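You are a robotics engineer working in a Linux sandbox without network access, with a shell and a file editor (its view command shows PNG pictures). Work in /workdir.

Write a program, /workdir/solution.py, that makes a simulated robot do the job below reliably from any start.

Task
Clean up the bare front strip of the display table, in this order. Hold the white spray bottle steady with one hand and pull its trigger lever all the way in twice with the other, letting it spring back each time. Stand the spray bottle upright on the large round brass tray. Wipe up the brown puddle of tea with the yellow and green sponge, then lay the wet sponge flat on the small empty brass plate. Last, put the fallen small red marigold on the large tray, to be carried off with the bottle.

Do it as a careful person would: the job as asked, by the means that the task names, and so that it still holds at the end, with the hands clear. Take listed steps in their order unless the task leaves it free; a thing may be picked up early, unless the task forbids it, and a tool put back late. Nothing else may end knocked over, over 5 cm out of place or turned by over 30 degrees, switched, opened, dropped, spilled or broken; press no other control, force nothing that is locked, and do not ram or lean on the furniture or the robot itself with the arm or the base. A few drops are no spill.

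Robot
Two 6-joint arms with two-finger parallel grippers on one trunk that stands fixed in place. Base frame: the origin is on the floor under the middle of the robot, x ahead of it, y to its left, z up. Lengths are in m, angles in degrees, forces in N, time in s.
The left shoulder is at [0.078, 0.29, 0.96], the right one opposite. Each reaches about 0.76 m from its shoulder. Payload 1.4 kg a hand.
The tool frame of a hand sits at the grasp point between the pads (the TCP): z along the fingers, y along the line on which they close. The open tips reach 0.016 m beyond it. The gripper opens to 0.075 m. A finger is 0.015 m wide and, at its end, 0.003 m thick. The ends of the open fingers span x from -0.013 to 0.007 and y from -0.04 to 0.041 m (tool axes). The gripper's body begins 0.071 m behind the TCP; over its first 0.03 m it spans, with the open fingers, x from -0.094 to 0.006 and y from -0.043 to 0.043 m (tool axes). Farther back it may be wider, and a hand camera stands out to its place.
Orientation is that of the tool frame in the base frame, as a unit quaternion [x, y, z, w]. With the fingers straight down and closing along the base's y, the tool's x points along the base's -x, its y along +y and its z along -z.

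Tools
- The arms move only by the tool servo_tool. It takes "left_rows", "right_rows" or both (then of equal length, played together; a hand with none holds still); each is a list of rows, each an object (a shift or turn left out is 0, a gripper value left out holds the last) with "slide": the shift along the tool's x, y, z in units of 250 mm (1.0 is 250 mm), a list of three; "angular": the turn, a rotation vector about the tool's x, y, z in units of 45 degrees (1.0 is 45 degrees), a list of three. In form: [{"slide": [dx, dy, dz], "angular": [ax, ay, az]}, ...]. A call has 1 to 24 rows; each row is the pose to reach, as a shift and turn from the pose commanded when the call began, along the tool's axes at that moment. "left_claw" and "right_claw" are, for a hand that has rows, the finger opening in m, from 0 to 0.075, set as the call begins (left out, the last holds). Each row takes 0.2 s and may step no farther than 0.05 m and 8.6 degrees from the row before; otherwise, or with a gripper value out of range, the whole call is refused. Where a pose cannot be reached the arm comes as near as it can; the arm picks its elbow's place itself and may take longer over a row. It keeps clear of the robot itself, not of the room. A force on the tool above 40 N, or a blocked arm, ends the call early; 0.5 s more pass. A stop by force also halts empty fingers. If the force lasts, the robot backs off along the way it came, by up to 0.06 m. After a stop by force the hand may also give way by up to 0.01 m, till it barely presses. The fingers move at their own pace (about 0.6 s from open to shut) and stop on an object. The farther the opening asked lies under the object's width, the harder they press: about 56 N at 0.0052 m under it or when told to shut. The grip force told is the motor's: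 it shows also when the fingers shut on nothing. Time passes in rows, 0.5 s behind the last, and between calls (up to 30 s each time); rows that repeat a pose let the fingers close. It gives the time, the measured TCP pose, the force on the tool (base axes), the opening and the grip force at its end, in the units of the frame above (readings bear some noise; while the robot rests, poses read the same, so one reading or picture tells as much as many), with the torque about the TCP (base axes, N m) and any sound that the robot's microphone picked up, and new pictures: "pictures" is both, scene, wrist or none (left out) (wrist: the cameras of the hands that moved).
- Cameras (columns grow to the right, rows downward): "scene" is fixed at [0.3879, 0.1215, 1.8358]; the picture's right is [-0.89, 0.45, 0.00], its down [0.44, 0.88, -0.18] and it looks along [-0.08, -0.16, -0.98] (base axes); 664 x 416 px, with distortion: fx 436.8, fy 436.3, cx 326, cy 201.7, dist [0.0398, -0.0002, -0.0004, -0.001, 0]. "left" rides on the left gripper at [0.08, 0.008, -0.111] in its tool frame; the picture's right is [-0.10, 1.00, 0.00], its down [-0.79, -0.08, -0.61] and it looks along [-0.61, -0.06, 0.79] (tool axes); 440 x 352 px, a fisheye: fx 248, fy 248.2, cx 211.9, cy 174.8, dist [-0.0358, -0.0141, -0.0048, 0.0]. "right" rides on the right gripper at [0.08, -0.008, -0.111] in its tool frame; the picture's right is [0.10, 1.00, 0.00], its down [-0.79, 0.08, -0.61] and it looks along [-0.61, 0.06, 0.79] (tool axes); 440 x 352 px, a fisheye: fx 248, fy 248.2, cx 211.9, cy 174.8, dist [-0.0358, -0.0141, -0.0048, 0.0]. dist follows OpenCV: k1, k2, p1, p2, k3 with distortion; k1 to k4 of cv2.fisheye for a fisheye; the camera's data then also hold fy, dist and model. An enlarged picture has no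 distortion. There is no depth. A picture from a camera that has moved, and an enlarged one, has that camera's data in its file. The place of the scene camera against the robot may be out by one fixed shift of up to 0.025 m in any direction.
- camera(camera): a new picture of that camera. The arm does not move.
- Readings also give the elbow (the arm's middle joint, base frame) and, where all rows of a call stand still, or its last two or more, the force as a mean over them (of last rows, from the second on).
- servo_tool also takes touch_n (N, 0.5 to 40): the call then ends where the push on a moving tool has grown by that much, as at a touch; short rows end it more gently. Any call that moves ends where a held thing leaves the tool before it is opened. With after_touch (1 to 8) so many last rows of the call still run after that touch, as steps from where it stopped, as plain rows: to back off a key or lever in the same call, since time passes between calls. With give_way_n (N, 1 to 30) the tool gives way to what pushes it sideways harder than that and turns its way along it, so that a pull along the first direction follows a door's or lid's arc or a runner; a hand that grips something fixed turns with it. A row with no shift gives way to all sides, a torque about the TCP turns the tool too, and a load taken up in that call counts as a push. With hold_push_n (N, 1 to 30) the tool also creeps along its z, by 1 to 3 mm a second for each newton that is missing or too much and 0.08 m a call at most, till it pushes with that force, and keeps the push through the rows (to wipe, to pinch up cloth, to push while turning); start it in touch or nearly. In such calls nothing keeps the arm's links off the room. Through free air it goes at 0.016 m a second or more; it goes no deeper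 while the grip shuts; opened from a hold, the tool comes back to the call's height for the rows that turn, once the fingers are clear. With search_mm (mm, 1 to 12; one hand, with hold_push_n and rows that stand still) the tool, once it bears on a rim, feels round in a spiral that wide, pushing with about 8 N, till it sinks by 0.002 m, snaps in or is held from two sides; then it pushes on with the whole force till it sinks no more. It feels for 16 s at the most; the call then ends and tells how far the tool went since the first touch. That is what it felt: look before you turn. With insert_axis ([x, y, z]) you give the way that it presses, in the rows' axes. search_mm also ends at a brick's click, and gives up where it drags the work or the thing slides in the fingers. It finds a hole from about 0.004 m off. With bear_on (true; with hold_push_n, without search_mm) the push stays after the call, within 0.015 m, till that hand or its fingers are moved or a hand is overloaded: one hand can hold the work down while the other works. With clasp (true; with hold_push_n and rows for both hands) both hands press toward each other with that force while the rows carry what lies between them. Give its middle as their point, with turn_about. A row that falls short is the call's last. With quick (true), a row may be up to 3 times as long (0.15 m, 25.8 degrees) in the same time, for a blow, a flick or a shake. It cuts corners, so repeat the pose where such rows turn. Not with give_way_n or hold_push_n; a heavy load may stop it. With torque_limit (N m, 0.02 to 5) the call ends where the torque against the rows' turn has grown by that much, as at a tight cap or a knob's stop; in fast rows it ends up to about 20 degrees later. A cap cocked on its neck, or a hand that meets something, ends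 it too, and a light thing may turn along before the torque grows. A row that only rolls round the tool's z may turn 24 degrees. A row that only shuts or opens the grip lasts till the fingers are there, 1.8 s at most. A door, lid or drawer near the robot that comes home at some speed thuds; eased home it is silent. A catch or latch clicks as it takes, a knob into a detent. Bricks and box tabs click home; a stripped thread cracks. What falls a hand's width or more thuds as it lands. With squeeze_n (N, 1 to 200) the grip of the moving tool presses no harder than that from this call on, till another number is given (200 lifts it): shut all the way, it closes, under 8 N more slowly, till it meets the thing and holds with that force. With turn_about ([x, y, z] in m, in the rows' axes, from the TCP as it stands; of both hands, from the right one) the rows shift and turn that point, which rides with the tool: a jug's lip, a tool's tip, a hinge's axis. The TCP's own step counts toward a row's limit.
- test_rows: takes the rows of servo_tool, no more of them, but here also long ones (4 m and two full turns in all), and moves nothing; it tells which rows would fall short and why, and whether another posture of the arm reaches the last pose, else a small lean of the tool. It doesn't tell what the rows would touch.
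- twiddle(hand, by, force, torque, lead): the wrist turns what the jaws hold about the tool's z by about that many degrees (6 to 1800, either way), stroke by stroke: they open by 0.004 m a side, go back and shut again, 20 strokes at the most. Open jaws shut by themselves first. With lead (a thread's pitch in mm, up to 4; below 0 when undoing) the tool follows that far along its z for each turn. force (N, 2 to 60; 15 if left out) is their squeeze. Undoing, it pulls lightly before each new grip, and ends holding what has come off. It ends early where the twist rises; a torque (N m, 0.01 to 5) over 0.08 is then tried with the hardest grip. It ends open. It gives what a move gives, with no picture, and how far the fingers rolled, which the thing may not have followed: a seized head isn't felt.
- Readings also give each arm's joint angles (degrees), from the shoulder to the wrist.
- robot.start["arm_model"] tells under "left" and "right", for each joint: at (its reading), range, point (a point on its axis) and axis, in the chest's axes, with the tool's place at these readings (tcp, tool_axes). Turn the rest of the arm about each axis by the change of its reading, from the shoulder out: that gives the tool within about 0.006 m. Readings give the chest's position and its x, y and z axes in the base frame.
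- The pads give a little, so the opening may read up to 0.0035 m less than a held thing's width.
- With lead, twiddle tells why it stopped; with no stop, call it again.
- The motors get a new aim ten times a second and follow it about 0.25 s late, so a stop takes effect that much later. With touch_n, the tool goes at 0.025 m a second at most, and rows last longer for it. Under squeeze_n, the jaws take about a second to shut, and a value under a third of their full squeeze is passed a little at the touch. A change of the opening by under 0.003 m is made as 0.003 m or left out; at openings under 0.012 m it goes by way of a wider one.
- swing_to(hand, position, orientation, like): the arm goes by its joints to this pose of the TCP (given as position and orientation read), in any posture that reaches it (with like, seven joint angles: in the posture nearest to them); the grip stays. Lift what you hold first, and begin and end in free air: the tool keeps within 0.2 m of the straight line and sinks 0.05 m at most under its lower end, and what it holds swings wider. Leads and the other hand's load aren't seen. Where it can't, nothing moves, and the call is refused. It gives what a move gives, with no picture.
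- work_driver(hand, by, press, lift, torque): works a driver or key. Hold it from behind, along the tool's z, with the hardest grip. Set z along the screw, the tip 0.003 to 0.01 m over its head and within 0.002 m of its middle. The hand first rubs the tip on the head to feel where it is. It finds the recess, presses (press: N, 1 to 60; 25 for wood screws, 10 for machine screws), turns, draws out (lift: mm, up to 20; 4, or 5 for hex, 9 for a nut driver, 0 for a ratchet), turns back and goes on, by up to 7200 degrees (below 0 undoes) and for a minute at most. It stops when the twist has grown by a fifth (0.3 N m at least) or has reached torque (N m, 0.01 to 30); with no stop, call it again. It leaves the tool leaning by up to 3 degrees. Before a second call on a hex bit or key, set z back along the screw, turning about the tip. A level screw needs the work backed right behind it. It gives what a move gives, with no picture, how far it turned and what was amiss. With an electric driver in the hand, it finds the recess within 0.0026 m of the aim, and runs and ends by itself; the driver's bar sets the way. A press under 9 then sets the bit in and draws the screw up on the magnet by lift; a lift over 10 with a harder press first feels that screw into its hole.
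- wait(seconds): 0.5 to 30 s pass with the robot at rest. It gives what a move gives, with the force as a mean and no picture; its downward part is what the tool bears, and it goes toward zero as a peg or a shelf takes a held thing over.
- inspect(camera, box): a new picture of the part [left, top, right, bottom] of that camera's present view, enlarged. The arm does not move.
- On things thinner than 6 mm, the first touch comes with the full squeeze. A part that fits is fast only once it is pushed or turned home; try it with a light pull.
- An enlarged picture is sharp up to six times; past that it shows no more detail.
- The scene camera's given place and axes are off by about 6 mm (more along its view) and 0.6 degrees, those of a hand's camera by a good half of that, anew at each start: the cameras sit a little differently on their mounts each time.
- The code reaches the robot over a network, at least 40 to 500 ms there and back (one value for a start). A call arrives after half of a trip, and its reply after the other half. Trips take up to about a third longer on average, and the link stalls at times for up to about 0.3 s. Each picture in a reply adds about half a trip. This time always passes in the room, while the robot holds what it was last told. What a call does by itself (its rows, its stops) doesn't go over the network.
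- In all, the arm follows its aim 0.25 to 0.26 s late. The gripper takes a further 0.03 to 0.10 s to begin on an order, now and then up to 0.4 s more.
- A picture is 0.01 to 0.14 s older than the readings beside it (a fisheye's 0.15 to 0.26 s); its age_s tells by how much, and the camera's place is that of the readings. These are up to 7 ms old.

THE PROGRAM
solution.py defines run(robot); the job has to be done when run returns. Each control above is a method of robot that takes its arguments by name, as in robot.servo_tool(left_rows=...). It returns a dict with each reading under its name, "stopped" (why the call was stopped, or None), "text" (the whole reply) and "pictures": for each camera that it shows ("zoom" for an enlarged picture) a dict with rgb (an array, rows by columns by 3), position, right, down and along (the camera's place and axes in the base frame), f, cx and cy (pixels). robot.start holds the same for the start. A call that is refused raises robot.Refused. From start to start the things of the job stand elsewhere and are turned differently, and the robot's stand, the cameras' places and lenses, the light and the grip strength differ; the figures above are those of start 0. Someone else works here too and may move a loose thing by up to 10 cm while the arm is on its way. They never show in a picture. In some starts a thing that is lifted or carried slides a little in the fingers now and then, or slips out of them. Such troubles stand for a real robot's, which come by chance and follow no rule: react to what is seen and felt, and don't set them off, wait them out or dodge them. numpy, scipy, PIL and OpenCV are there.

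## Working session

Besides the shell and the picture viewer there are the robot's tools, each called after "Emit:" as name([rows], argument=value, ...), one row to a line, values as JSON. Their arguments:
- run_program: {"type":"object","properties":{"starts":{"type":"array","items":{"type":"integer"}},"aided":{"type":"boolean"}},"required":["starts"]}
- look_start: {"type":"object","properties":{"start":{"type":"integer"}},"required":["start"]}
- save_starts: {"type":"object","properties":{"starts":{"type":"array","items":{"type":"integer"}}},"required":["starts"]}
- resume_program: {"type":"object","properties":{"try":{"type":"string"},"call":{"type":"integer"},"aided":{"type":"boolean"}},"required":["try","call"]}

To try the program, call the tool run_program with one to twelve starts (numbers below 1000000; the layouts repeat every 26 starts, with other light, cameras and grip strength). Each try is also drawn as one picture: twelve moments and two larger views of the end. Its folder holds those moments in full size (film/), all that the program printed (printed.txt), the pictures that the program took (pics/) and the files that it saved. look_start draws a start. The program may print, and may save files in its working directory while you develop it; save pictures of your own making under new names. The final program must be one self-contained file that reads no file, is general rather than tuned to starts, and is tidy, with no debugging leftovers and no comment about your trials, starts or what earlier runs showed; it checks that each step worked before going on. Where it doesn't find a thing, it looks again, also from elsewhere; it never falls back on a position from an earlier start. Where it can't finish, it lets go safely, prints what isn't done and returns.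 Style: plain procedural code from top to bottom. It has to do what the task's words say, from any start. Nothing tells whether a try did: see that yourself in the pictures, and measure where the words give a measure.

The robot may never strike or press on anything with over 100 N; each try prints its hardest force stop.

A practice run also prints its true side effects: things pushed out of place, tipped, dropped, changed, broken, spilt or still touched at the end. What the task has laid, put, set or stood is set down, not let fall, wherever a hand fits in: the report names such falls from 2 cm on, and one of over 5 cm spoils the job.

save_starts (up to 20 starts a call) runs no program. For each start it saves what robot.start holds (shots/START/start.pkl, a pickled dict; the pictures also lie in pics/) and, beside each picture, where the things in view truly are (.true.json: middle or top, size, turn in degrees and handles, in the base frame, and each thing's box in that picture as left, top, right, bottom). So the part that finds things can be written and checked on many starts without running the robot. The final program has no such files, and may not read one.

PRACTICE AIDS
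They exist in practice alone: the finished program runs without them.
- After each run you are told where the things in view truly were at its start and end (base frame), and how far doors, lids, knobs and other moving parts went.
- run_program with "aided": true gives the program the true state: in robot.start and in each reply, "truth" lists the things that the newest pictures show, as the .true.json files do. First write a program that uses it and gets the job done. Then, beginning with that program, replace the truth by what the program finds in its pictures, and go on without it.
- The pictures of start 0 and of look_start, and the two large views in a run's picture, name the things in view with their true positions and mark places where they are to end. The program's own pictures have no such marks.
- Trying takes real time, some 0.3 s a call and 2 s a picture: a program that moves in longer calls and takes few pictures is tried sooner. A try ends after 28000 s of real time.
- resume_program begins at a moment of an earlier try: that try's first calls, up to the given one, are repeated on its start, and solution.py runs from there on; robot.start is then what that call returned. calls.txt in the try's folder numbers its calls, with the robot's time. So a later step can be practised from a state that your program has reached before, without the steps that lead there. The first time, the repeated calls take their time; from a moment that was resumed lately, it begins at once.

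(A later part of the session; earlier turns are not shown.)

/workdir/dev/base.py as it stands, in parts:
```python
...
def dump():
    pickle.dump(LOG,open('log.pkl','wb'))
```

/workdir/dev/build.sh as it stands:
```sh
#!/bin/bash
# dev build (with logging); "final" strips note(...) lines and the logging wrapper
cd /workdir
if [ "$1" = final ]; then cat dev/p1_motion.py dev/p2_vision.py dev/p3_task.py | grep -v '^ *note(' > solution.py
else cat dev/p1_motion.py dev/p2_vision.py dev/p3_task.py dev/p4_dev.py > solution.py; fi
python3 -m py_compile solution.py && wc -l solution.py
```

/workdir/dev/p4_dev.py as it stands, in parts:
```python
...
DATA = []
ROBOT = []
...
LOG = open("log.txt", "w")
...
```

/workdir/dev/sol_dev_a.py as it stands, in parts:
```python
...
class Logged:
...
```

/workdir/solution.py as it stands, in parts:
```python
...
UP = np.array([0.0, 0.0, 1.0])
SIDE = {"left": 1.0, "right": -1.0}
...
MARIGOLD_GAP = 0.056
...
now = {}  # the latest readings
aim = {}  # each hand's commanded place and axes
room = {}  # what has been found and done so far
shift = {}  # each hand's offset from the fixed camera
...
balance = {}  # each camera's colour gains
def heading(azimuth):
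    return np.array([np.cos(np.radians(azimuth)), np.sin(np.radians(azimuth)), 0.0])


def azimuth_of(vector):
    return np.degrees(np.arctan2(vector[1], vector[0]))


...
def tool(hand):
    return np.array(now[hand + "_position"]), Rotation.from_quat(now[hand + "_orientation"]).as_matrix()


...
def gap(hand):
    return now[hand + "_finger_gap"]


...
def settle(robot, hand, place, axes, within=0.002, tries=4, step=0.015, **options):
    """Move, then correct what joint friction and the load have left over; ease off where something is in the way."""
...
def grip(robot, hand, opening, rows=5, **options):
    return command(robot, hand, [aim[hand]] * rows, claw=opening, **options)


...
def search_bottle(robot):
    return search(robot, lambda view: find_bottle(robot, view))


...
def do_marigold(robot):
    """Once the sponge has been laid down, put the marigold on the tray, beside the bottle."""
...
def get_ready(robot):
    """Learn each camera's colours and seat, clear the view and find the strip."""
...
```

```bash
cd /workdir && cat > dev/x_window.py <<'E'


class Done(Exception):
    pass


def run(robot):
    ROBOT.append(Logged(robot))
    robot = ROBOT[0]
    now.update(robot.start)
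    room.update(pulls=2, bottle=None, puddle=None, dry=True, laid=1)
    balance.update(dict.fromkeys(robot.start["pictures"], np.ones(3)))
    for hand in SIDE:
        aim[hand], shift[hand] = tool(hand), np.zeros(3)
    get_ready(robot)
    room["bottle"] = search_bottle(robot)
    real = sink_to

    def true():
        t = next(t for t in robot.camera(camera="left")["truth"] if t["name"] == "red marigold")
        return np.array(t["centre"]), t["tilt"]

    def experiment(robot, hand, place, axes):
        first, h, out = true()[0], heading(azimuth_of(axes[:, 2])), []
        moved = np.zeros(3)
        for d in STEPS:
            real(robot, hand, place + moved + d * 0.001 * h, axes)
            true()
            rel = tool(hand)[0] - place - moved
            grip(robot, hand, 0.0, 10, squeeze_n=6)
            g = gap(hand)
            grip(robot, hand, MARIGOLD_GAP, 4)
            at, tilt = true()
            out.append(f"{1000 * rel @ h:.0f}/{1000 * rel[2]:.0f}:{1000 * g:.1f}" + (f" m{1000 * (at - first - moved) @ h:.0f}" if abs((at - first - moved) @ h) > 0.0015 else "") + (f" t{tilt}" if tilt > 3 else ""))
            moved = (at - first) * [1, 1, 0]
            if tilt > 20 or g < 0.01:
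                break
            settle(robot, hand, place + moved + 0.02 * UP, axes, 0.004, 2)
        print("RES", *out, sep=" | ", file=LOG, flush=True)
        raise Done

    globals()["sink_to"] = experiment
    try:
        do_marigold(robot)
    except Done:
        pass
    pickle.dump(DATA, open("data.pkl", "wb"))
E
dev/build.sh; cat dev/x_window.py >> solution.py; echo "STEPS = [0, 6, 12, -3, -6, -9, -12, -15, -18]" >> solution.py
```

```text
1511 solution.py
```

Emit:
run_program(starts=[2025,2015,505,2008,2026,2028], aided=true)

```text
start 2025: the program ran to its end; ended at 59 s after 53 calls; force stops 0; side effects: sponge was laid on the spill, not wiped over it; picture: runs/064_start2025/film.png
truly, at the start (base frame, m): spray bottle middle [0.5, -0.038, 0.885], turned -90.0 degrees; spray bottle trigger middle [0.5, -0.001, 0.975], turned to -0.0 degrees (shut 0.0, open 20.0); large brass tray middle [0.432, 0.326, 0.76], turned -141.0 degrees; sponge middle [0.385, -0.043, 0.766]; empty brass plate middle [0.416, -0.26, 0.758], turned -18.0 degrees; red marigold middle [0.563, 0.04, 0.762], turned -111.0 degrees; carousel switch middle [0.674, -0.429, 0.802], turned to -0.0 degrees (shut 0.0, open 24.0); umbrella switch middle [0.674, -0.382, 0.802], turned to -0.0 degrees (shut 0.0, open 24.0); lights switch middle [0.675, -0.476, 0.802], turned to 24.0 degrees (shut 0.0, open 24.0)
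truly, at the end (base frame, m): spray bottle middle [0.498, -0.047, 0.885], turned -88.0 degrees; spray bottle trigger middle [0.497, -0.011, 0.975], turned to -0.0 degrees (shut 0.0, open 20.0); large brass tray middle [0.432, 0.326, 0.76], turned -141.0 degrees; sponge middle [0.385, -0.043, 0.766]; empty brass plate middle [0.416, -0.26, 0.758], turned -18.0 degrees; red marigold middle [0.555, 0.043, 0.762], turned -86.0 degrees; yellow sari doll middle [0.692, 0.007, 0.841], turned 90.0 degrees; small potted plant middle [0.673, -0.207, 0.825], turned -90.0 degrees; rose-frocked doll rider middle [0.856, 0.028, 0.868], turned to -0.0 degrees (shut -70.0, open 70.0); blue-frocked doll rider middle [0.856, 0.109, 0.868], turned to -0.0 degrees (shut -70.0, open 70.0); floral-frocked doll rider middle [0.933, 0.003, 0.868], turned to -0.0 degrees (shut -70.0, open 70.0); swing switch middle [0.674, -0.335, 0.802], turned to -0.0 degrees (shut 0.0, open 24.0); clay dancer figurine middle [0.641, 0.387, 0.823], turned 2.0 degrees; black-hatted doll rider middle [0.933, 0.134, 0.884], turned to 0.0 degrees (shut -70.0, open 70.0); grey-frocked doll rider middle [0.981, 0.069, 0.868], turned to -0.0 degrees (shut -70.0, open 70.0); umbrella switch middle [0.674, -0.382, 0.802], turned to -0.0 degrees (shut 0.0, open 24.0)
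truly, parts that move: spray bottle trigger turns from 0 (shut) to 20 (open) degrees: -0 at the start, -0 to -0 on the way, -0 at the end; carousel switch turns from 0 (shut) to 24 (open) degrees: -0 at the start, -0 to -0 on the way, -0 at the end; umbrella switch turns from 0 (shut) to 24 (open) degrees: -0 at the start, -0 to -0 on the way, -0 at the end; lights switch turns from 0 (shut) to 24 (open) degrees: 24 at the start, 24 to 24 on the way, 24 at the end; rose-frocked doll rider turns from -70 (shut) to 70 (open) degrees: -0 at the start, -0 to -0 on the way, -0 at the end; blue-frocked doll rider turns from -70 (shut) to 70 (open) degrees: -0 at the start, -0 to -0 on the way, -0 at the end; floral-frocked doll rider turns from -70 (shut) to 70 (open) degrees: -0 at the start, -0 to -0 on the way, -0 at the end; umbrella ride canopy turns from 0 (shut) to 360 (open) degrees: -0 at the start, -0 to -0 on the way, -0 at the end

start 2015: the program ran to its end; ended at 75 s after 58 calls; force stops 0; side effects: sponge was laid on the spill, not wiped over it; picture: runs/064_start2015/film.png
truly, at the start (base frame, m): spray bottle middle [0.491, -0.118, 0.885], turned 100.0 degrees; spray bottle trigger middle [0.498, -0.154, 0.975], turned to -0.0 degrees (shut 0.0, open 20.0); large brass tray middle [0.44, 0.307, 0.76], turned 150.0 degrees; sponge middle [0.343, -0.12, 0.766]; empty brass plate middle [0.384, -0.275, 0.758], turned 85.0 degrees; red marigold middle [0.547, -0.017, 0.762], turned -142.0 degrees; clay dancer figurine middle [0.641, 0.337, 0.823], turned 2.0 degrees
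truly, at the end (base frame, m): spray bottle middle [0.491, -0.118, 0.885], turned 100.0 degrees; spray bottle trigger middle [0.498, -0.154, 0.975], turned to -0.0 degrees (shut 0.0, open 20.0); large brass tray middle [0.44, 0.307, 0.76], turned 150.0 degrees; sponge middle [0.343, -0.12, 0.766]; empty brass plate middle [0.384, -0.275, 0.758], turned 85.0 degrees; red marigold middle [0.536, -0.01, 0.762], turned -137.0 degrees; yellow sari doll middle [0.692, -0.041, 0.841], turned 90.0 degrees; small potted plant middle [0.673, -0.255, 0.825], turned -90.0 degrees; rose-frocked doll rider middle [0.856, -0.022, 0.868], turned to -0.0 degrees (shut -70.0, open 70.0); blue-frocked doll rider middle [0.856, 0.059, 0.868], turned to -0.0 degrees (shut -70.0, open 70.0); swing switch middle [0.674, -0.385, 0.802], turned to -0.0 degrees (shut 0.0, open 24.0); clay dancer figurine middle [0.641, 0.337, 0.823], turned 2.0 degrees; canopy tassel middle [0.866, -0.033, 1.005], turned to 0.0 degrees (shut -60.0, open 60.0); floral-frocked doll rider middle [0.933, -0.047, 0.868], turned to -0.0 degrees (shut -70.0, open 70.0); black-hatted doll rider middle [0.933, 0.084, 0.884], turned to 0.0 degrees (shut -70.0, open 70.0); umbrella switch middle [0.674, -0.432, 0.802], turned to -0.0 degrees (shut 0.0, open 24.0)
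truly, parts that move: spray bottle trigger turns from 0 (shut) to 20 (open) degrees: -0 at the start, -0 to -0 on the way, -0 at the end; rose-frocked doll rider turns from -70 (shut) to 70 (open) degrees: -0 at the start, -0 to -0 on the way, -0 at the end; blue-frocked doll rider turns from -70 (shut) to 70 (open) degrees: -0 at the start, -0 to -0 on the way, -0 at the end; umbrella ride canopy turns from 0 (shut) to 360 (open) degrees: -0 at the start, -0 to -0 on the way, -0 at the end; swing switch turns from 0 (shut) to 24 (open) degrees: -0 at the start, -0 to -0 on the way, -0 at the end; floral-frocked doll rider turns from -70 (shut) to 70 (open) degrees: -0 at the start, -0 to -0 on the way, -0 at the end; black-hatted doll rider turns from -70 (shut) to 70 (open) degrees: 0 at the start, 0 to 0 on the way, 0 at the end; umbrella switch turns from 0 (shut) to 24 (open) degrees: -0 at the start, -0 to -0 on the way, -0 at the end

start 505: the program ran to its end; ended at 70 s after 47 calls; force stops 0; side effects: marigold step tipped; sponge was laid on the spill, not wiped over it; picture: runs/064_start505/film.png
truly, at the start (base frame, m): spray bottle middle [0.583, -0.057, 0.885], turned -178.0 degrees; spray bottle trigger middle [0.62, -0.055, 0.975], turned to -0.0 degrees (shut 0.0, open 20.0); large brass tray middle [0.494, 0.349, 0.76], turned -172.0 degrees; sponge middle [0.455, -0.109, 0.766]; empty brass plate middle [0.478, -0.334, 0.758], turned 114.0 degrees; red marigold middle [0.537, 0.125, 0.762], turned 38.0 degrees; yellow sari doll middle [0.697, 0.001, 0.841], turned 90.0 degrees
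truly, at the end (base frame, m): spray bottle middle [0.583, -0.057, 0.885], turned -178.0 degrees; spray bottle trigger middle [0.62, -0.055, 0.975], turned to -0.0 degrees (shut 0.0, open 20.0); large brass tray middle [0.494, 0.349, 0.76], turned -172.0 degrees; sponge middle [0.455, -0.109, 0.766]; empty brass plate middle [0.478, -0.334, 0.758], turned 114.0 degrees; red marigold middle [0.503, 0.143, 0.763], turned -3.0 degrees; yellow sari doll middle [0.697, 0.001, 0.841], turned 90.0 degrees; clay dancer figurine middle [0.691, 0.337, 0.823], turned 2.0 degrees; small potted plant middle [0.678, -0.213, 0.825], turned -90.0 degrees; purple-frocked doll's right arm middle [0.88, 0.366, 0.841], turned to 2.0 degrees (shut 0.0, open 130.0); purple-frocked doll middle [0.892, 0.346, 0.835], turned -52.0 degrees; purple-frocked doll's left arm middle [0.908, 0.327, 0.841], turned to 8.0 degrees (shut 0.0, open 130.0)
truly, parts that move: spray bottle trigger turns from 0 (shut) to 20 (open) degrees: -0 at the start, -0 to -0 on the way, -0 at the end; blue-frocked doll rider turns from -70 (shut) to 70 (open) degrees: -0 at the start, -0 to -0 on the way, -0 at the end; purple-frocked doll's right arm turns from 0 (shut) to 130 (open) degrees: 2 at the start, 2 to 2 on the way, 2 at the end; rose-frocked doll rider turns from -70 (shut) to 70 (open) degrees: -0 at the start, -0 to -0 on the way, -0 at the end; purple-frocked doll's left arm turns from 0 (shut) to 130 (open) degrees: 8 at the start, 8 to 8 on the way, 8 at the end

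start 2008: the program ran to its end; ended at 68 s after 48 calls; force stops 0; side effects: sponge was laid on the spill, not wiped over it; picture: runs/064_start2008/film.png
truly, at the start (base frame, m): spray bottle middle [0.473, -0.026, 0.885], turned 29.0 degrees; spray bottle trigger middle [0.441, -0.044, 0.975], turned to -0.0 degrees (shut 0.0, open 20.0); large brass tray middle [0.415, 0.302, 0.76], turned -3.0 degrees; sponge middle [0.355, -0.05, 0.766]; empty brass plate middle [0.416, -0.277, 0.758], turned 169.0 degrees; red marigold middle [0.466, 0.141, 0.762], turned -131.0 degrees; yellow sari doll middle [0.642, 0.018, 0.841], turned 90.0 degrees; clay dancer figurine middle [0.591, 0.387, 0.823], turned 2.0 degrees; small potted plant middle [0.623, -0.197, 0.825], turned -90.0 degrees
truly, at the end (base frame, m): spray bottle middle [0.473, -0.026, 0.885], turned 29.0 degrees; spray bottle trigger middle [0.441, -0.044, 0.975], turned to -0.0 degrees (shut 0.0, open 20.0); large brass tray middle [0.415, 0.302, 0.76], turned -3.0 degrees; sponge middle [0.355, -0.05, 0.766]; empty brass plate middle [0.416, -0.277, 0.758], turned 169.0 degrees; red marigold middle [0.454, 0.146, 0.762], turned -159.0 degrees; yellow sari doll middle [0.642, 0.018, 0.841], turned 90.0 degrees; clay dancer figurine middle [0.591, 0.387, 0.823], turned 2.0 degrees; rose-frocked doll rider middle [0.806, 0.028, 0.868], turned to -0.0 degrees (shut -70.0, open 70.0); small potted plant middle [0.623, -0.197, 0.825], turned -90.0 degrees; purple-frocked doll's right arm middle [0.825, 0.383, 0.841], turned to 2.0 degrees (shut 0.0, open 130.0); purple-frocked doll middle [0.837, 0.363, 0.835], turned -52.0 degrees; purple-frocked doll's left arm middle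 [0.853, 0.344, 0.841], turned to 8.0 degrees (shut 0.0, open 130.0)
truly, parts that move: spray bottle trigger turns from 0 (shut) to 20 (open) degrees: -0 at the start, -0 to -0 on the way, -0 at the end; rose-frocked doll rider turns from -70 (shut) to 70 (open) degrees: -0 at the start, -0 to -0 on the way, -0 at the end; purple-frocked doll's right arm turns from 0 (shut) to 130 (open) degrees: 2 at the start, 2 to 2 on the way, 2 at the end; purple-frocked doll's left arm turns from 0 (shut) to 130 (open) degrees: 8 at the start, 8 to 8 on the way, 8 at the end; floral-frocked doll rider turns from -70 (shut) to 70 (open) degrees: -0 at the start, -0 to -0 on the way, -0 at the end

start 2026: the program ran to its end; ended at 71 s after 60 calls; force stops 0; side effects: marigold step tipped; sponge was laid on the spill, not wiped over it; picture: runs/064_start2026/film.png
truly, at the start (base frame, m): spray bottle middle [0.596, -0.125, 0.885], turned 17.0 degrees; spray bottle trigger middle [0.56, -0.135, 0.975], turned to -0.0 degrees (shut 0.0, open 20.0); large brass tray middle [0.494, 0.254, 0.76], turned 91.0 degrees; sponge middle [0.44, -0.096, 0.766]; empty brass plate middle [0.475, -0.286, 0.758], turned -41.0 degrees; red marigold middle [0.65, 0.013, 0.762], turned -105.0 degrees
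truly, at the end (base frame, m): spray bottle middle [0.596, -0.125, 0.885], turned 17.0 degrees; spray bottle trigger middle [0.56, -0.135, 0.975], turned to -0.0 degrees (shut 0.0, open 20.0); large brass tray middle [0.494, 0.254, 0.76], turned 91.0 degrees; sponge middle [0.44, -0.096, 0.766]; empty brass plate middle [0.475, -0.286, 0.758], turned -41.0 degrees; red marigold middle [0.635, 0.022, 0.763], turned -110.0 degrees; yellow sari doll middle [0.745, 0.001, 0.841], turned 90.0 degrees; small potted plant middle [0.726, -0.213, 0.825], turned -90.0 degrees; rose-frocked doll rider middle [0.956, -0.022, 0.868], turned to -0.0 degrees (shut -70.0, open 70.0); blue-frocked doll rider middle [0.956, 0.06, 0.868], turned to -0.0 degrees (shut -70.0, open 70.0); clay dancer figurine middle [0.741, 0.337, 0.823], turned 2.0 degrees; black-hatted doll rider middle [1.033, 0.084, 0.884], turned to 0.0 degrees (shut -70.0, open 70.0); blonde doll's right arm middle [0.95, -0.266, 0.851], turned to 61.5 degrees (shut 0.0, open 130.0); swing switch middle [0.774, -0.385, 0.802], turned to -0.0 degrees (shut 0.0, open 24.0); blonde doll middle [0.945, -0.302, 0.842], turned -126.0 degrees; blonde doll's left arm middle [0.93, -0.318, 0.841], turned to 6.0 degrees (shut 0.0, open 130.0)
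truly, parts that move: spray bottle trigger turns from 0 (shut) to 20 (open) degrees: -0 at the start, -0 to -0 on the way, -0 at the end; blue-frocked doll rider turns from -70 (shut) to 70 (open) degrees: -0 at the start, -0 to -0 on the way, -0 at the end; rose-frocked doll rider turns from -70 (shut) to 70 (open) degrees: -0 at the start, -0 to -0 on the way, -0 at the end; black-hatted doll rider turns from -70 (shut) to 70 (open) degrees: 0 at the start, 0 to 0 on the way, 0 at the end; purple-frocked doll's left arm turns from 0 (shut) to 130 (open) degrees: 8 at the start, 8 to 8 on the way, 8 at the end; swing switch turns from 0 (shut) to 24 (open) degrees: -0 at the start, -0 to -0 on the way, -0 at the end; umbrella ride canopy turns from 0 (shut) to 360 (open) degrees: -0 at the start, -0 to -0 on the way, -0 at the end; blonde doll's right arm turns from 0 (shut) to 130 (open) degrees: 61.5 at the start, 61.5 to 61.5 on the way, 61.5 at the end

start 2028: the program ran to its end; ended at 76 s after 48 calls; force stops 0; side effects: sponge was laid on the spill, not wiped over it; picture: runs/064_start2028/film.png
truly, at the start (base frame, m): spray bottle middle [0.498, -0.168, 0.885], turned -97.0 degrees; spray bottle trigger middle [0.503, -0.131, 0.975], turned to -0.0 degrees (shut 0.0, open 20.0); large brass tray middle [0.441, 0.246, 0.76], turned 166.0 degrees; sponge middle [0.392, -0.143, 0.766]; empty brass plate middle [0.41, -0.361, 0.758], turned -59.0 degrees; red marigold middle [0.413, 0.058, 0.762], turned -113.0 degrees
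truly, at the end (base frame, m): spray bottle middle [0.498, -0.168, 0.885], turned -97.0 degrees; spray bottle trigger middle [0.503, -0.131, 0.975], turned to -0.0 degrees (shut 0.0, open 20.0); large brass tray middle [0.441, 0.246, 0.76], turned 166.0 degrees; sponge middle [0.392, -0.143, 0.766]; empty brass plate middle [0.41, -0.361, 0.758], turned -59.0 degrees; red marigold middle [0.4, 0.072, 0.762], turned -152.0 degrees; yellow sari doll middle [0.655, -0.049, 0.841], turned 90.0 degrees; clay dancer figurine middle [0.641, 0.287, 0.823], turned 2.0 degrees; small potted plant middle [0.636, -0.263, 0.825], turned -90.0 degrees; blue-frocked doll rider middle [0.856, 0.01, 0.868], turned to -0.0 degrees (shut -70.0, open 70.0)
truly, parts that move: spray bottle trigger turns from 0 (shut) to 20 (open) degrees: -0 at the start, -0 to -0 on the way, -0 at the end; blue-frocked doll rider turns from -70 (shut) to 70 (open) degrees: -0 at the start, -0 to -0 on the way, -0 at the end
```

```bash
cd /workdir && grep RES runs/064_*/log.txt | cut -c10-
```

```text
start2008/log.txt:RES | 2/1:23.0 | 8/4:0.0 m-12
start2015/log.txt:RES | 2/1:23.8 | 5/0:23.8 | 13/3:0.0 m-12
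start2025/log.txt:RES | 1/6:22.0 | 9/3:0.0 m-10
start2026/log.txt:RES | 1/1:24.0 | 6/2:23.2 | 13/4:0.0 m-17 t57
start2028/log.txt:RES | 0/-1:23.1 | 7/2:0.0 m-18
start505/log.txt:RES | 3/2:23.0 | 7/4:0.0 m-37 t57
```

```bash
cd /workdir
grep -A12 '# closer' runs/064_start2025/log.txt | cut -c1-190; dev/build.sh; cat dev/x_window.py >> solution.py; echo "STEPS = [0, -4, -8, -11, -14, -17, -20, -23]" >> solution.py
```

```text
   # closer [ 0.0067 -0.0069  0.0003]
32 true<experiment camera left T:red m [0.563, 0.04, 0.762] y-111.0 t0 z0.75
33 settle<sink_to l n2 at [0.5694 0.0386 0.7647] err [-2.2  4.8 -4. ] sag [3 7 7] az -26.8 p 45.4 r 0.1 F [-5.1, 5.4, 0.1] gap 0.0559 0.1
34 settle<sink_to l n1 at [0.5712 0.0369 0.7653] err [-0.1  3.1 -3.3] sag [ 3 10  3] az -26.9 p 45.8 r 0.5 F [-5.2, 5.4, -0.3] gap 0.0559 0.0
35 settle<sink_to l n1 at [0.5712 0.0365 0.7651] err [-0.2  2.7 -3.4] sag [ 3 13  0] az -26.9 p 45.8 r 0.3 F [-4.1, 4.7, 0.7] gap 0.0559 0.0
36 sink_to<experiment l n2 at [0.5728 0.0341 0.7669] err [1.4 0.2 5.4] sag [ 4 13  5] az -27.2 p 45.1 r -0.0 F [2.2, 2.5, 0.9] gap 0.0559 0.2
37 sink_to<experiment l n1 at [0.5737 0.0361 0.7671] err [ -3.  -11.3  -5.5] sag [1 2 0] az -27.0 p 44.9 r 0.2 F [2.3, -1.0, -1.6] gap 0.056 0.1
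38 true<experiment camera left T:red m [0.563, 0.04, 0.762] y-111.0 t0 z0.75
39 grip<experiment l n10 at [0.5724 0.0355 0.7664] err [-1.3 -0.6 -0.7] sag [ 0  1 -1] az -27.0 p 45.1 r 0.0 F [1.3, -1.6, -0.2] gap 0.022 9.0
40 grip<experiment l n4 at [0.5725 0.0357 0.7664] err [0.1 0.2 0. ] sag [ 0  2 -1] az -27.1 p 45.0 r 0.2 F [0.5, -0.6, -1.0] gap 0.056 0.0
41 true<experiment camera left T:red m [0.564, 0.039, 0.762] y-110.0 t0 z0.75
42 settle<experiment l n2 at [0.569  0.037  0.7697] err [ -3.3   4.2 -11.9] sag [ -4   6 -12] az -26.8 p 46.2 r -0.1 F [0.7, 1.2, -2.7] gap 0.0559 0.0
43 settle<experiment l n1 at [0.5727 0.0347 0.7835] err [0.1 2.  2. ] sag [ -3   8 -10] az -27.0 p 45.2 r 0.0 F [0.3, 0.5, -0.6] gap 0.056 0.1
1511 solution.py
```

Emit:
run_program(starts=[2025,2015,505,2008,2026,2028], aided=true)

```text
start 2025: the program ran to its end; ended at 133 s after 120 calls; force stops 0; side effects: mister is still touched; sponge was laid on the spill, not wiped over it; picture: runs/065_start2025/film.png
truly, at the start (base frame, m): spray bottle middle [0.5, -0.038, 0.885], turned -90.0 degrees; spray bottle trigger middle [0.5, -0.001, 0.975], turned to -0.0 degrees (shut 0.0, open 20.0); large brass tray middle [0.432, 0.326, 0.76], turned -141.0 degrees; sponge middle [0.385, -0.043, 0.766]; empty brass plate middle [0.416, -0.26, 0.758], turned -18.0 degrees; red marigold middle [0.563, 0.04, 0.762], turned -111.0 degrees; carousel switch middle [0.674, -0.429, 0.802], turned to -0.0 degrees (shut 0.0, open 24.0); umbrella switch middle [0.674, -0.382, 0.802], turned to -0.0 degrees (shut 0.0, open 24.0); lights switch middle [0.675, -0.476, 0.802], turned to 24.0 degrees (shut 0.0, open 24.0)
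truly, at the end (base frame, m): spray bottle middle [0.493, -0.054, 0.885], turned -82.0 degrees; spray bottle trigger middle [0.488, -0.017, 0.975], turned to -0.0 degrees (shut 0.0, open 20.0); large brass tray middle [0.432, 0.326, 0.76], turned -141.0 degrees; sponge middle [0.385, -0.043, 0.766]; empty brass plate middle [0.416, -0.26, 0.758], turned -18.0 degrees; red marigold middle [0.557, 0.023, 0.762], turned -95.0 degrees; yellow sari doll middle [0.692, 0.007, 0.841], turned 90.0 degrees; small potted plant middle [0.673, -0.207, 0.825], turned -90.0 degrees; rose-frocked doll rider middle [0.856, 0.028, 0.868], turned to -0.0 degrees (shut -70.0, open 70.0); blue-frocked doll rider middle [0.856, 0.109, 0.868], turned to -0.0 degrees (shut -70.0, open 70.0); swing switch middle [0.674, -0.335, 0.802], turned to -0.0 degrees (shut 0.0, open 24.0); floral-frocked doll rider middle [0.933, 0.003, 0.868], turned to -0.0 degrees (shut -70.0, open 70.0); clay dancer figurine middle [0.641, 0.387, 0.823], turned 2.0 degrees; black-hatted doll rider middle [0.933, 0.134, 0.884], turned to 0.0 degrees (shut -70.0, open 70.0); umbrella switch middle [0.674, -0.382, 0.802], turned to -0.0 degrees (shut 0.0, open 24.0); grey-frocked doll rider middle [0.981, 0.069, 0.868], turned to -0.0 degrees (shut -70.0, open 70.0)
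truly, parts that move: spray bottle trigger turns from 0 (shut) to 20 (open) degrees: -0 at the start, -0 to -0 on the way, -0 at the end; carousel switch turns from 0 (shut) to 24 (open) degrees: -0 at the start, -0 to -0 on the way, -0 at the end; umbrella switch turns from 0 (shut) to 24 (open) degrees: -0 at the start, -0 to -0 on the way, -0 at the end; lights switch turns from 0 (shut) to 24 (open) degrees: 24 at the start, 24 to 24 on the way, 24 at the end; rose-frocked doll rider turns from -70 (shut) to 70 (open) degrees: -0 at the start, -0 to -0 on the way, -0 at the end; blue-frocked doll rider turns from -70 (shut) to 70 (open) degrees: -0 at the start, -0 to -0 on the way, -0 at the end; floral-frocked doll rider turns from -70 (shut) to 70 (open) degrees: -0 at the start, -0 to -0 on the way, -0 at the end; umbrella ride canopy turns from 0 (shut) to 360 (open) degrees: -0 at the start, -0 to -0 on the way, -0 at the end

start 2015: the program ran to its end; ended at 155 s after 123 calls; force stops 0; side effects: sponge was laid on the spill, not wiped over it; picture: runs/065_start2015/film.png
truly, at the start (base frame, m): spray bottle middle [0.491, -0.118, 0.885], turned 100.0 degrees; spray bottle trigger middle [0.498, -0.154, 0.975], turned to -0.0 degrees (shut 0.0, open 20.0); large brass tray middle [0.44, 0.307, 0.76], turned 150.0 degrees; sponge middle [0.343, -0.12, 0.766]; empty brass plate middle [0.384, -0.275, 0.758], turned 85.0 degrees; red marigold middle [0.547, -0.017, 0.762], turned -142.0 degrees; clay dancer figurine middle [0.641, 0.337, 0.823], turned 2.0 degrees
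truly, at the end (base frame, m): spray bottle middle [0.491, -0.118, 0.885], turned 100.0 degrees; spray bottle trigger middle [0.498, -0.154, 0.975], turned to -0.0 degrees (shut 0.0, open 20.0); large brass tray middle [0.44, 0.307, 0.76], turned 150.0 degrees; sponge middle [0.343, -0.12, 0.766]; empty brass plate middle [0.384, -0.275, 0.758], turned 85.0 degrees; red marigold middle [0.559, -0.022, 0.762], turned -177.0 degrees; yellow sari doll middle [0.692, -0.041, 0.841], turned 90.0 degrees; small potted plant middle [0.673, -0.255, 0.825], turned -90.0 degrees; rose-frocked doll rider middle [0.856, -0.022, 0.868], turned to -0.0 degrees (shut -70.0, open 70.0); blue-frocked doll rider middle [0.856, 0.059, 0.868], turned to -0.0 degrees (shut -70.0, open 70.0); clay dancer figurine middle [0.641, 0.337, 0.823], turned 2.0 degrees; swing switch middle [0.674, -0.385, 0.802], turned to -0.0 degrees (shut 0.0, open 24.0); floral-frocked doll rider middle [0.933, -0.047, 0.868], turned to -0.0 degrees (shut -70.0, open 70.0); black-hatted doll rider middle [0.933, 0.084, 0.884], turned to 0.0 degrees (shut -70.0, open 70.0)
truly, parts that move: spray bottle trigger turns from 0 (shut) to 20 (open) degrees: -0 at the start, -0 to -0 on the way, -0 at the end; rose-frocked doll rider turns from -70 (shut) to 70 (open) degrees: -0 at the start, -0 to -0 on the way, -0 at the end; blue-frocked doll rider turns from -70 (shut) to 70 (open) degrees: -0 at the start, -0 to -0 on the way, -0 at the end; umbrella ride canopy turns from 0 (shut) to 360 (open) degrees: -0 at the start, -0 to -0 on the way, -0 at the end; black-hatted doll rider turns from -70 (shut) to 70 (open) degrees: 0 at the start, 0 to 0 on the way, 0 at the end; floral-frocked doll rider turns from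 -70 (shut) to 70 (open) degrees: -0 at the start, -0 to -0 on the way, -0 at the end; swing switch turns from 0 (shut) to 24 (open) degrees: -0 at the start, -0 to -0 on the way, -0 at the end; umbrella switch turns from 0 (shut) to 24 (open) degrees: -0 at the start, -0 to -0 on the way, -0 at the end

start 505: the program ran to its end; ended at 148 s after 101 calls; force stops 0; side effects: marigold step tipped; sponge was laid on the spill, not wiped over it; picture: runs/065_start505/film.png
truly, at the start (base frame, m): spray bottle middle [0.583, -0.057, 0.885], turned -178.0 degrees; spray bottle trigger middle [0.62, -0.055, 0.975], turned to -0.0 degrees (shut 0.0, open 20.0); large brass tray middle [0.494, 0.349, 0.76], turned -172.0 degrees; sponge middle [0.455, -0.109, 0.766]; empty brass plate middle [0.478, -0.334, 0.758], turned 114.0 degrees; red marigold middle [0.537, 0.125, 0.762], turned 38.0 degrees; yellow sari doll middle [0.697, 0.001, 0.841], turned 90.0 degrees
truly, at the end (base frame, m): spray bottle middle [0.583, -0.057, 0.885], turned -178.0 degrees; spray bottle trigger middle [0.62, -0.055, 0.975], turned to -0.0 degrees (shut 0.0, open 20.0); large brass tray middle [0.494, 0.349, 0.76], turned -172.0 degrees; sponge middle [0.455, -0.109, 0.766]; empty brass plate middle [0.478, -0.334, 0.758], turned 114.0 degrees; red marigold middle [0.55, 0.1, 0.763], turned 57.0 degrees; yellow sari doll middle [0.697, 0.001, 0.841], turned 90.0 degrees; clay dancer figurine middle [0.691, 0.337, 0.823], turned 2.0 degrees; small potted plant middle [0.678, -0.213, 0.825], turned -90.0 degrees; purple-frocked doll's right arm middle [0.88, 0.366, 0.841], turned to 2.0 degrees (shut 0.0, open 130.0); purple-frocked doll middle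 [0.892, 0.346, 0.835], turned -52.0 degrees; purple-frocked doll's left arm middle [0.908, 0.327, 0.841], turned to 8.0 degrees (shut 0.0, open 130.0)
truly, parts that move: spray bottle trigger turns from 0 (shut) to 20 (open) degrees: -0 at the start, -0 to -0 on the way, -0 at the end; blue-frocked doll rider turns from -70 (shut) to 70 (open) degrees: -0 at the start, -0 to -0 on the way, -0 at the end; purple-frocked doll's right arm turns from 0 (shut) to 130 (open) degrees: 2 at the start, 2 to 2 on the way, 2 at the end; rose-frocked doll rider turns from -70 (shut) to 70 (open) degrees: -0 at the start, -0 to -0 on the way, -0 at the end; purple-frocked doll's left arm turns from 0 (shut) to 130 (open) degrees: 8 at the start, 8 to 8 on the way, 8 at the end

start 2008: the program ran to its end; ended at 169 s after 120 calls; force stops 0; side effects: sponge was laid on the spill, not wiped over it; picture: runs/065_start2008/film.png
truly, at the start (base frame, m): spray bottle middle [0.473, -0.026, 0.885], turned 29.0 degrees; spray bottle trigger middle [0.441, -0.044, 0.975], turned to -0.0 degrees (shut 0.0, open 20.0); large brass tray middle [0.415, 0.302, 0.76], turned -3.0 degrees; sponge middle [0.355, -0.05, 0.766]; empty brass plate middle [0.416, -0.277, 0.758], turned 169.0 degrees; red marigold middle [0.466, 0.141, 0.762], turned -131.0 degrees; yellow sari doll middle [0.642, 0.018, 0.841], turned 90.0 degrees; clay dancer figurine middle [0.591, 0.387, 0.823], turned 2.0 degrees; small potted plant middle [0.623, -0.197, 0.825], turned -90.0 degrees
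truly, at the end (base frame, m): spray bottle middle [0.473, -0.026, 0.885], turned 29.0 degrees; large brass tray middle [0.415, 0.302, 0.76], turned -3.0 degrees; sponge middle [0.355, -0.05, 0.766]; empty brass plate middle [0.416, -0.277, 0.758], turned 169.0 degrees; red marigold middle [0.5, 0.085, 0.762], turned -112.0 degrees; yellow sari doll middle [0.642, 0.018, 0.841], turned 90.0 degrees; rose-frocked doll rider middle [0.806, 0.028, 0.868], turned to -0.0 degrees (shut -70.0, open 70.0); small potted plant middle [0.623, -0.197, 0.825], turned -90.0 degrees; canopy tassel middle [0.817, 0.017, 1.005], turned to 0.0 degrees (shut -60.0, open 60.0); floral-frocked doll rider middle [0.883, 0.003, 0.868], turned to -0.0 degrees (shut -70.0, open 70.0); swing switch middle [0.624, -0.335, 0.802], turned to -0.0 degrees (shut 0.0, open 24.0); canopy tassel middle [0.868, 0.0, 1.008], turned to 0.0 degrees (shut -60.0, open 60.0); umbrella ride canopy middle [0.862, 0.069, 1.041], turned to -0.0 degrees (shut 0.0, open 360.0)
truly, parts that move: spray bottle trigger turns from 0 (shut) to 20 (open) degrees: -0 at the start, -0 to -0 on the way, -0 at the end; rose-frocked doll rider turns from -70 (shut) to 70 (open) degrees: -0 at the start, -0 to -0 on the way, -0 at the end; floral-frocked doll rider turns from -70 (shut) to 70 (open) degrees: -0 at the start, -0 to -0 on the way, -0 at the end; purple-frocked doll's left arm turns from 0 (shut) to 130 (open) degrees: 8 at the start, 8 to 8 on the way, 8 at the end; purple-frocked doll's right arm turns from 0 (shut) to 130 (open) degrees: 2 at the start, 2 to 2 on the way, 2 at the end; blue-frocked doll rider turns from -70 (shut) to 70 (open) degrees: -0 at the start, -0 to -0 on the way, -0 at the end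; canopy tassel turns from -60 (shut) to 60 (open) degrees: 0 at the start, 0 to 0 on the way, 0 at the end; canopy tassel turns from -60 (shut) to 60 (open) degrees: 0 at the start, 0 to 0 on the way, 0 at the end

start 2026: the program ran to its end; ended at 136 s after 116 calls; force stops 1, the hardest at 40 N; side effects: sponge was laid on the spill, not wiped over it; picture: runs/065_start2026/film.png
truly, at the start (base frame, m): spray bottle middle [0.596, -0.125, 0.885], turned 17.0 degrees; spray bottle trigger middle [0.56, -0.135, 0.975], turned to -0.0 degrees (shut 0.0, open 20.0); large brass tray middle [0.494, 0.254, 0.76], turned 91.0 degrees; sponge middle [0.44, -0.096, 0.766]; empty brass plate middle [0.475, -0.286, 0.758], turned -41.0 degrees; red marigold middle [0.65, 0.013, 0.762], turned -105.0 degrees
truly, at the end (base frame, m): spray bottle middle [0.596, -0.125, 0.885], turned 17.0 degrees; spray bottle trigger middle [0.56, -0.135, 0.975], turned to -0.0 degrees (shut 0.0, open 20.0); large brass tray middle [0.494, 0.254, 0.76], turned 91.0 degrees; sponge middle [0.44, -0.096, 0.766]; empty brass plate middle [0.475, -0.286, 0.758], turned -41.0 degrees; red marigold middle [0.65, 0.008, 0.762], turned -93.0 degrees; yellow sari doll middle [0.745, 0.001, 0.841], turned 90.0 degrees; small potted plant middle [0.726, -0.213, 0.825], turned -90.0 degrees; rose-frocked doll rider middle [0.956, -0.022, 0.868], turned to -0.0 degrees (shut -70.0, open 70.0); blue-frocked doll rider middle [0.956, 0.06, 0.868], turned to -0.0 degrees (shut -70.0, open 70.0); clay dancer figurine middle [0.741, 0.337, 0.823], turned 2.0 degrees; black-hatted doll rider middle [1.033, 0.084, 0.884], turned to 0.0 degrees (shut -70.0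, open 70.0); blonde doll's right arm middle [0.95, -0.266, 0.851], turned to 61.5 degrees (shut 0.0, open 130.0); swing switch middle [0.774, -0.385, 0.802], turned to -0.0 degrees (shut 0.0, open 24.0); blonde doll middle [0.945, -0.302, 0.842], turned -126.0 degrees; blonde doll's left arm middle [0.93, -0.318, 0.841], turned to 6.0 degrees (shut 0.0, open 130.0)
truly, parts that move: spray bottle trigger turns from 0 (shut) to 20 (open) degrees: -0 at the start, -0 to -0 on the way, -0 at the end; blue-frocked doll rider turns from -70 (shut) to 70 (open) degrees: -0 at the start, -0 to -0 on the way, -0 at the end; rose-frocked doll rider turns from -70 (shut) to 70 (open) degrees: -0 at the start, -0 to -0 on the way, -0 at the end; black-hatted doll rider turns from -70 (shut) to 70 (open) degrees: 0 at the start, 0 to 0 on the way, 0 at the end; purple-frocked doll's left arm turns from 0 (shut) to 130 (open) degrees: 8 at the start, 8 to 8 on the way, 8 at the end; swing switch turns from 0 (shut) to 24 (open) degrees: -0 at the start, -0 to -0 on the way, -0 at the end; purple-frocked doll's right arm turns from 0 (shut) to 130 (open) degrees: 2 at the start, 2 to 2 on the way, 2 at the end; umbrella ride canopy turns from 0 (shut) to 360 (open) degrees: -0 at the start, -0 to -0 on the way, -0 at the end

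start 2028: the program ran to its end; ended at 177 s after 114 calls; force stops 0; side effects: sponge was laid on the spill, not wiped over it; picture: runs/065_start2028/film.png
truly, at the start (base frame, m): spray bottle middle [0.498, -0.168, 0.885], turned -97.0 degrees; spray bottle trigger middle [0.503, -0.131, 0.975], turned to -0.0 degrees (shut 0.0, open 20.0); large brass tray middle [0.441, 0.246, 0.76], turned 166.0 degrees; sponge middle [0.392, -0.143, 0.766]; empty brass plate middle [0.41, -0.361, 0.758], turned -59.0 degrees; red marigold middle [0.413, 0.058, 0.762], turned -113.0 degrees
truly, at the end (base frame, m): spray bottle middle [0.498, -0.168, 0.885], turned -97.0 degrees; spray bottle trigger middle [0.503, -0.131, 0.975], turned to -0.0 degrees (shut 0.0, open 20.0); large brass tray middle [0.441, 0.246, 0.76], turned 166.0 degrees; sponge middle [0.392, -0.143, 0.766]; empty brass plate middle [0.41, -0.361, 0.758], turned -59.0 degrees; red marigold middle [0.411, 0.055, 0.762], turned -106.0 degrees; yellow sari doll middle [0.655, -0.049, 0.841], turned 90.0 degrees; clay dancer figurine middle [0.641, 0.287, 0.823], turned 2.0 degrees; small potted plant middle [0.636, -0.263, 0.825], turned -90.0 degrees; blue-frocked doll rider middle [0.856, 0.01, 0.868], turned to -0.0 degrees (shut -70.0, open 70.0)
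truly, parts that move: spray bottle trigger turns from 0 (shut) to 20 (open) degrees: -0 at the start, -0 to -0 on the way, -0 at the end; blue-frocked doll rider turns from -70 (shut) to 70 (open) degrees: -0 at the start, -0 to -0 on the way, -0 at the end
```

```bash
cd /workdir && grep RES runs/065_*/log.txt | cut -c10-
```

```text
start2008/log.txt:RES | -0/-1:24.1 | -4/-2:25.2 | -7/1:24.2 | -12/0:23.9 | -14/-1:23.2 | -17/-1:23.9 | -19/4:23.0 | -22/9:23.0
start2015/log.txt:RES | 0/0:22.9 | -5/-0:22.9 | -5/8:22.9 | -10/5:23.5 | -12/6:22.9 | -16/-1:23.5 | -17/8:23.8 | -24/1:0.0 m11
start2025/log.txt:RES | -6/3:23.9 | -4/3:25.3 | -9/1:23.6 | -11/-0:23.4 | -14/8:23.6 | -17/2:23.2 | -23/2:23.0 | -17/7:23.6
start2026/log.txt:RES | 1/4:24.6 | -6/5:25.7 | -8/-1:25.1 | -10/-1:23.5 | -13/4:22.4 | -17/6:24.3 | -17/5:24.0 | -22/6:21.9
start2028/log.txt:RES | 0/2:23.7 | -5/-0:23.7 | -6/0:25.0 | -13/-1:25.0 | -16/-1:23.1 | -19/-1:23.3 | -16/9:23.3 | -22/6:23.1
start505/log.txt:RES | -0/0:23.0 | -5/-2:23.1 | -9/-2:23.2 | -10/6:23.2 | -13/4:23.8 | -17/6:21.3 | -18/6:0.0 m20 t57
```

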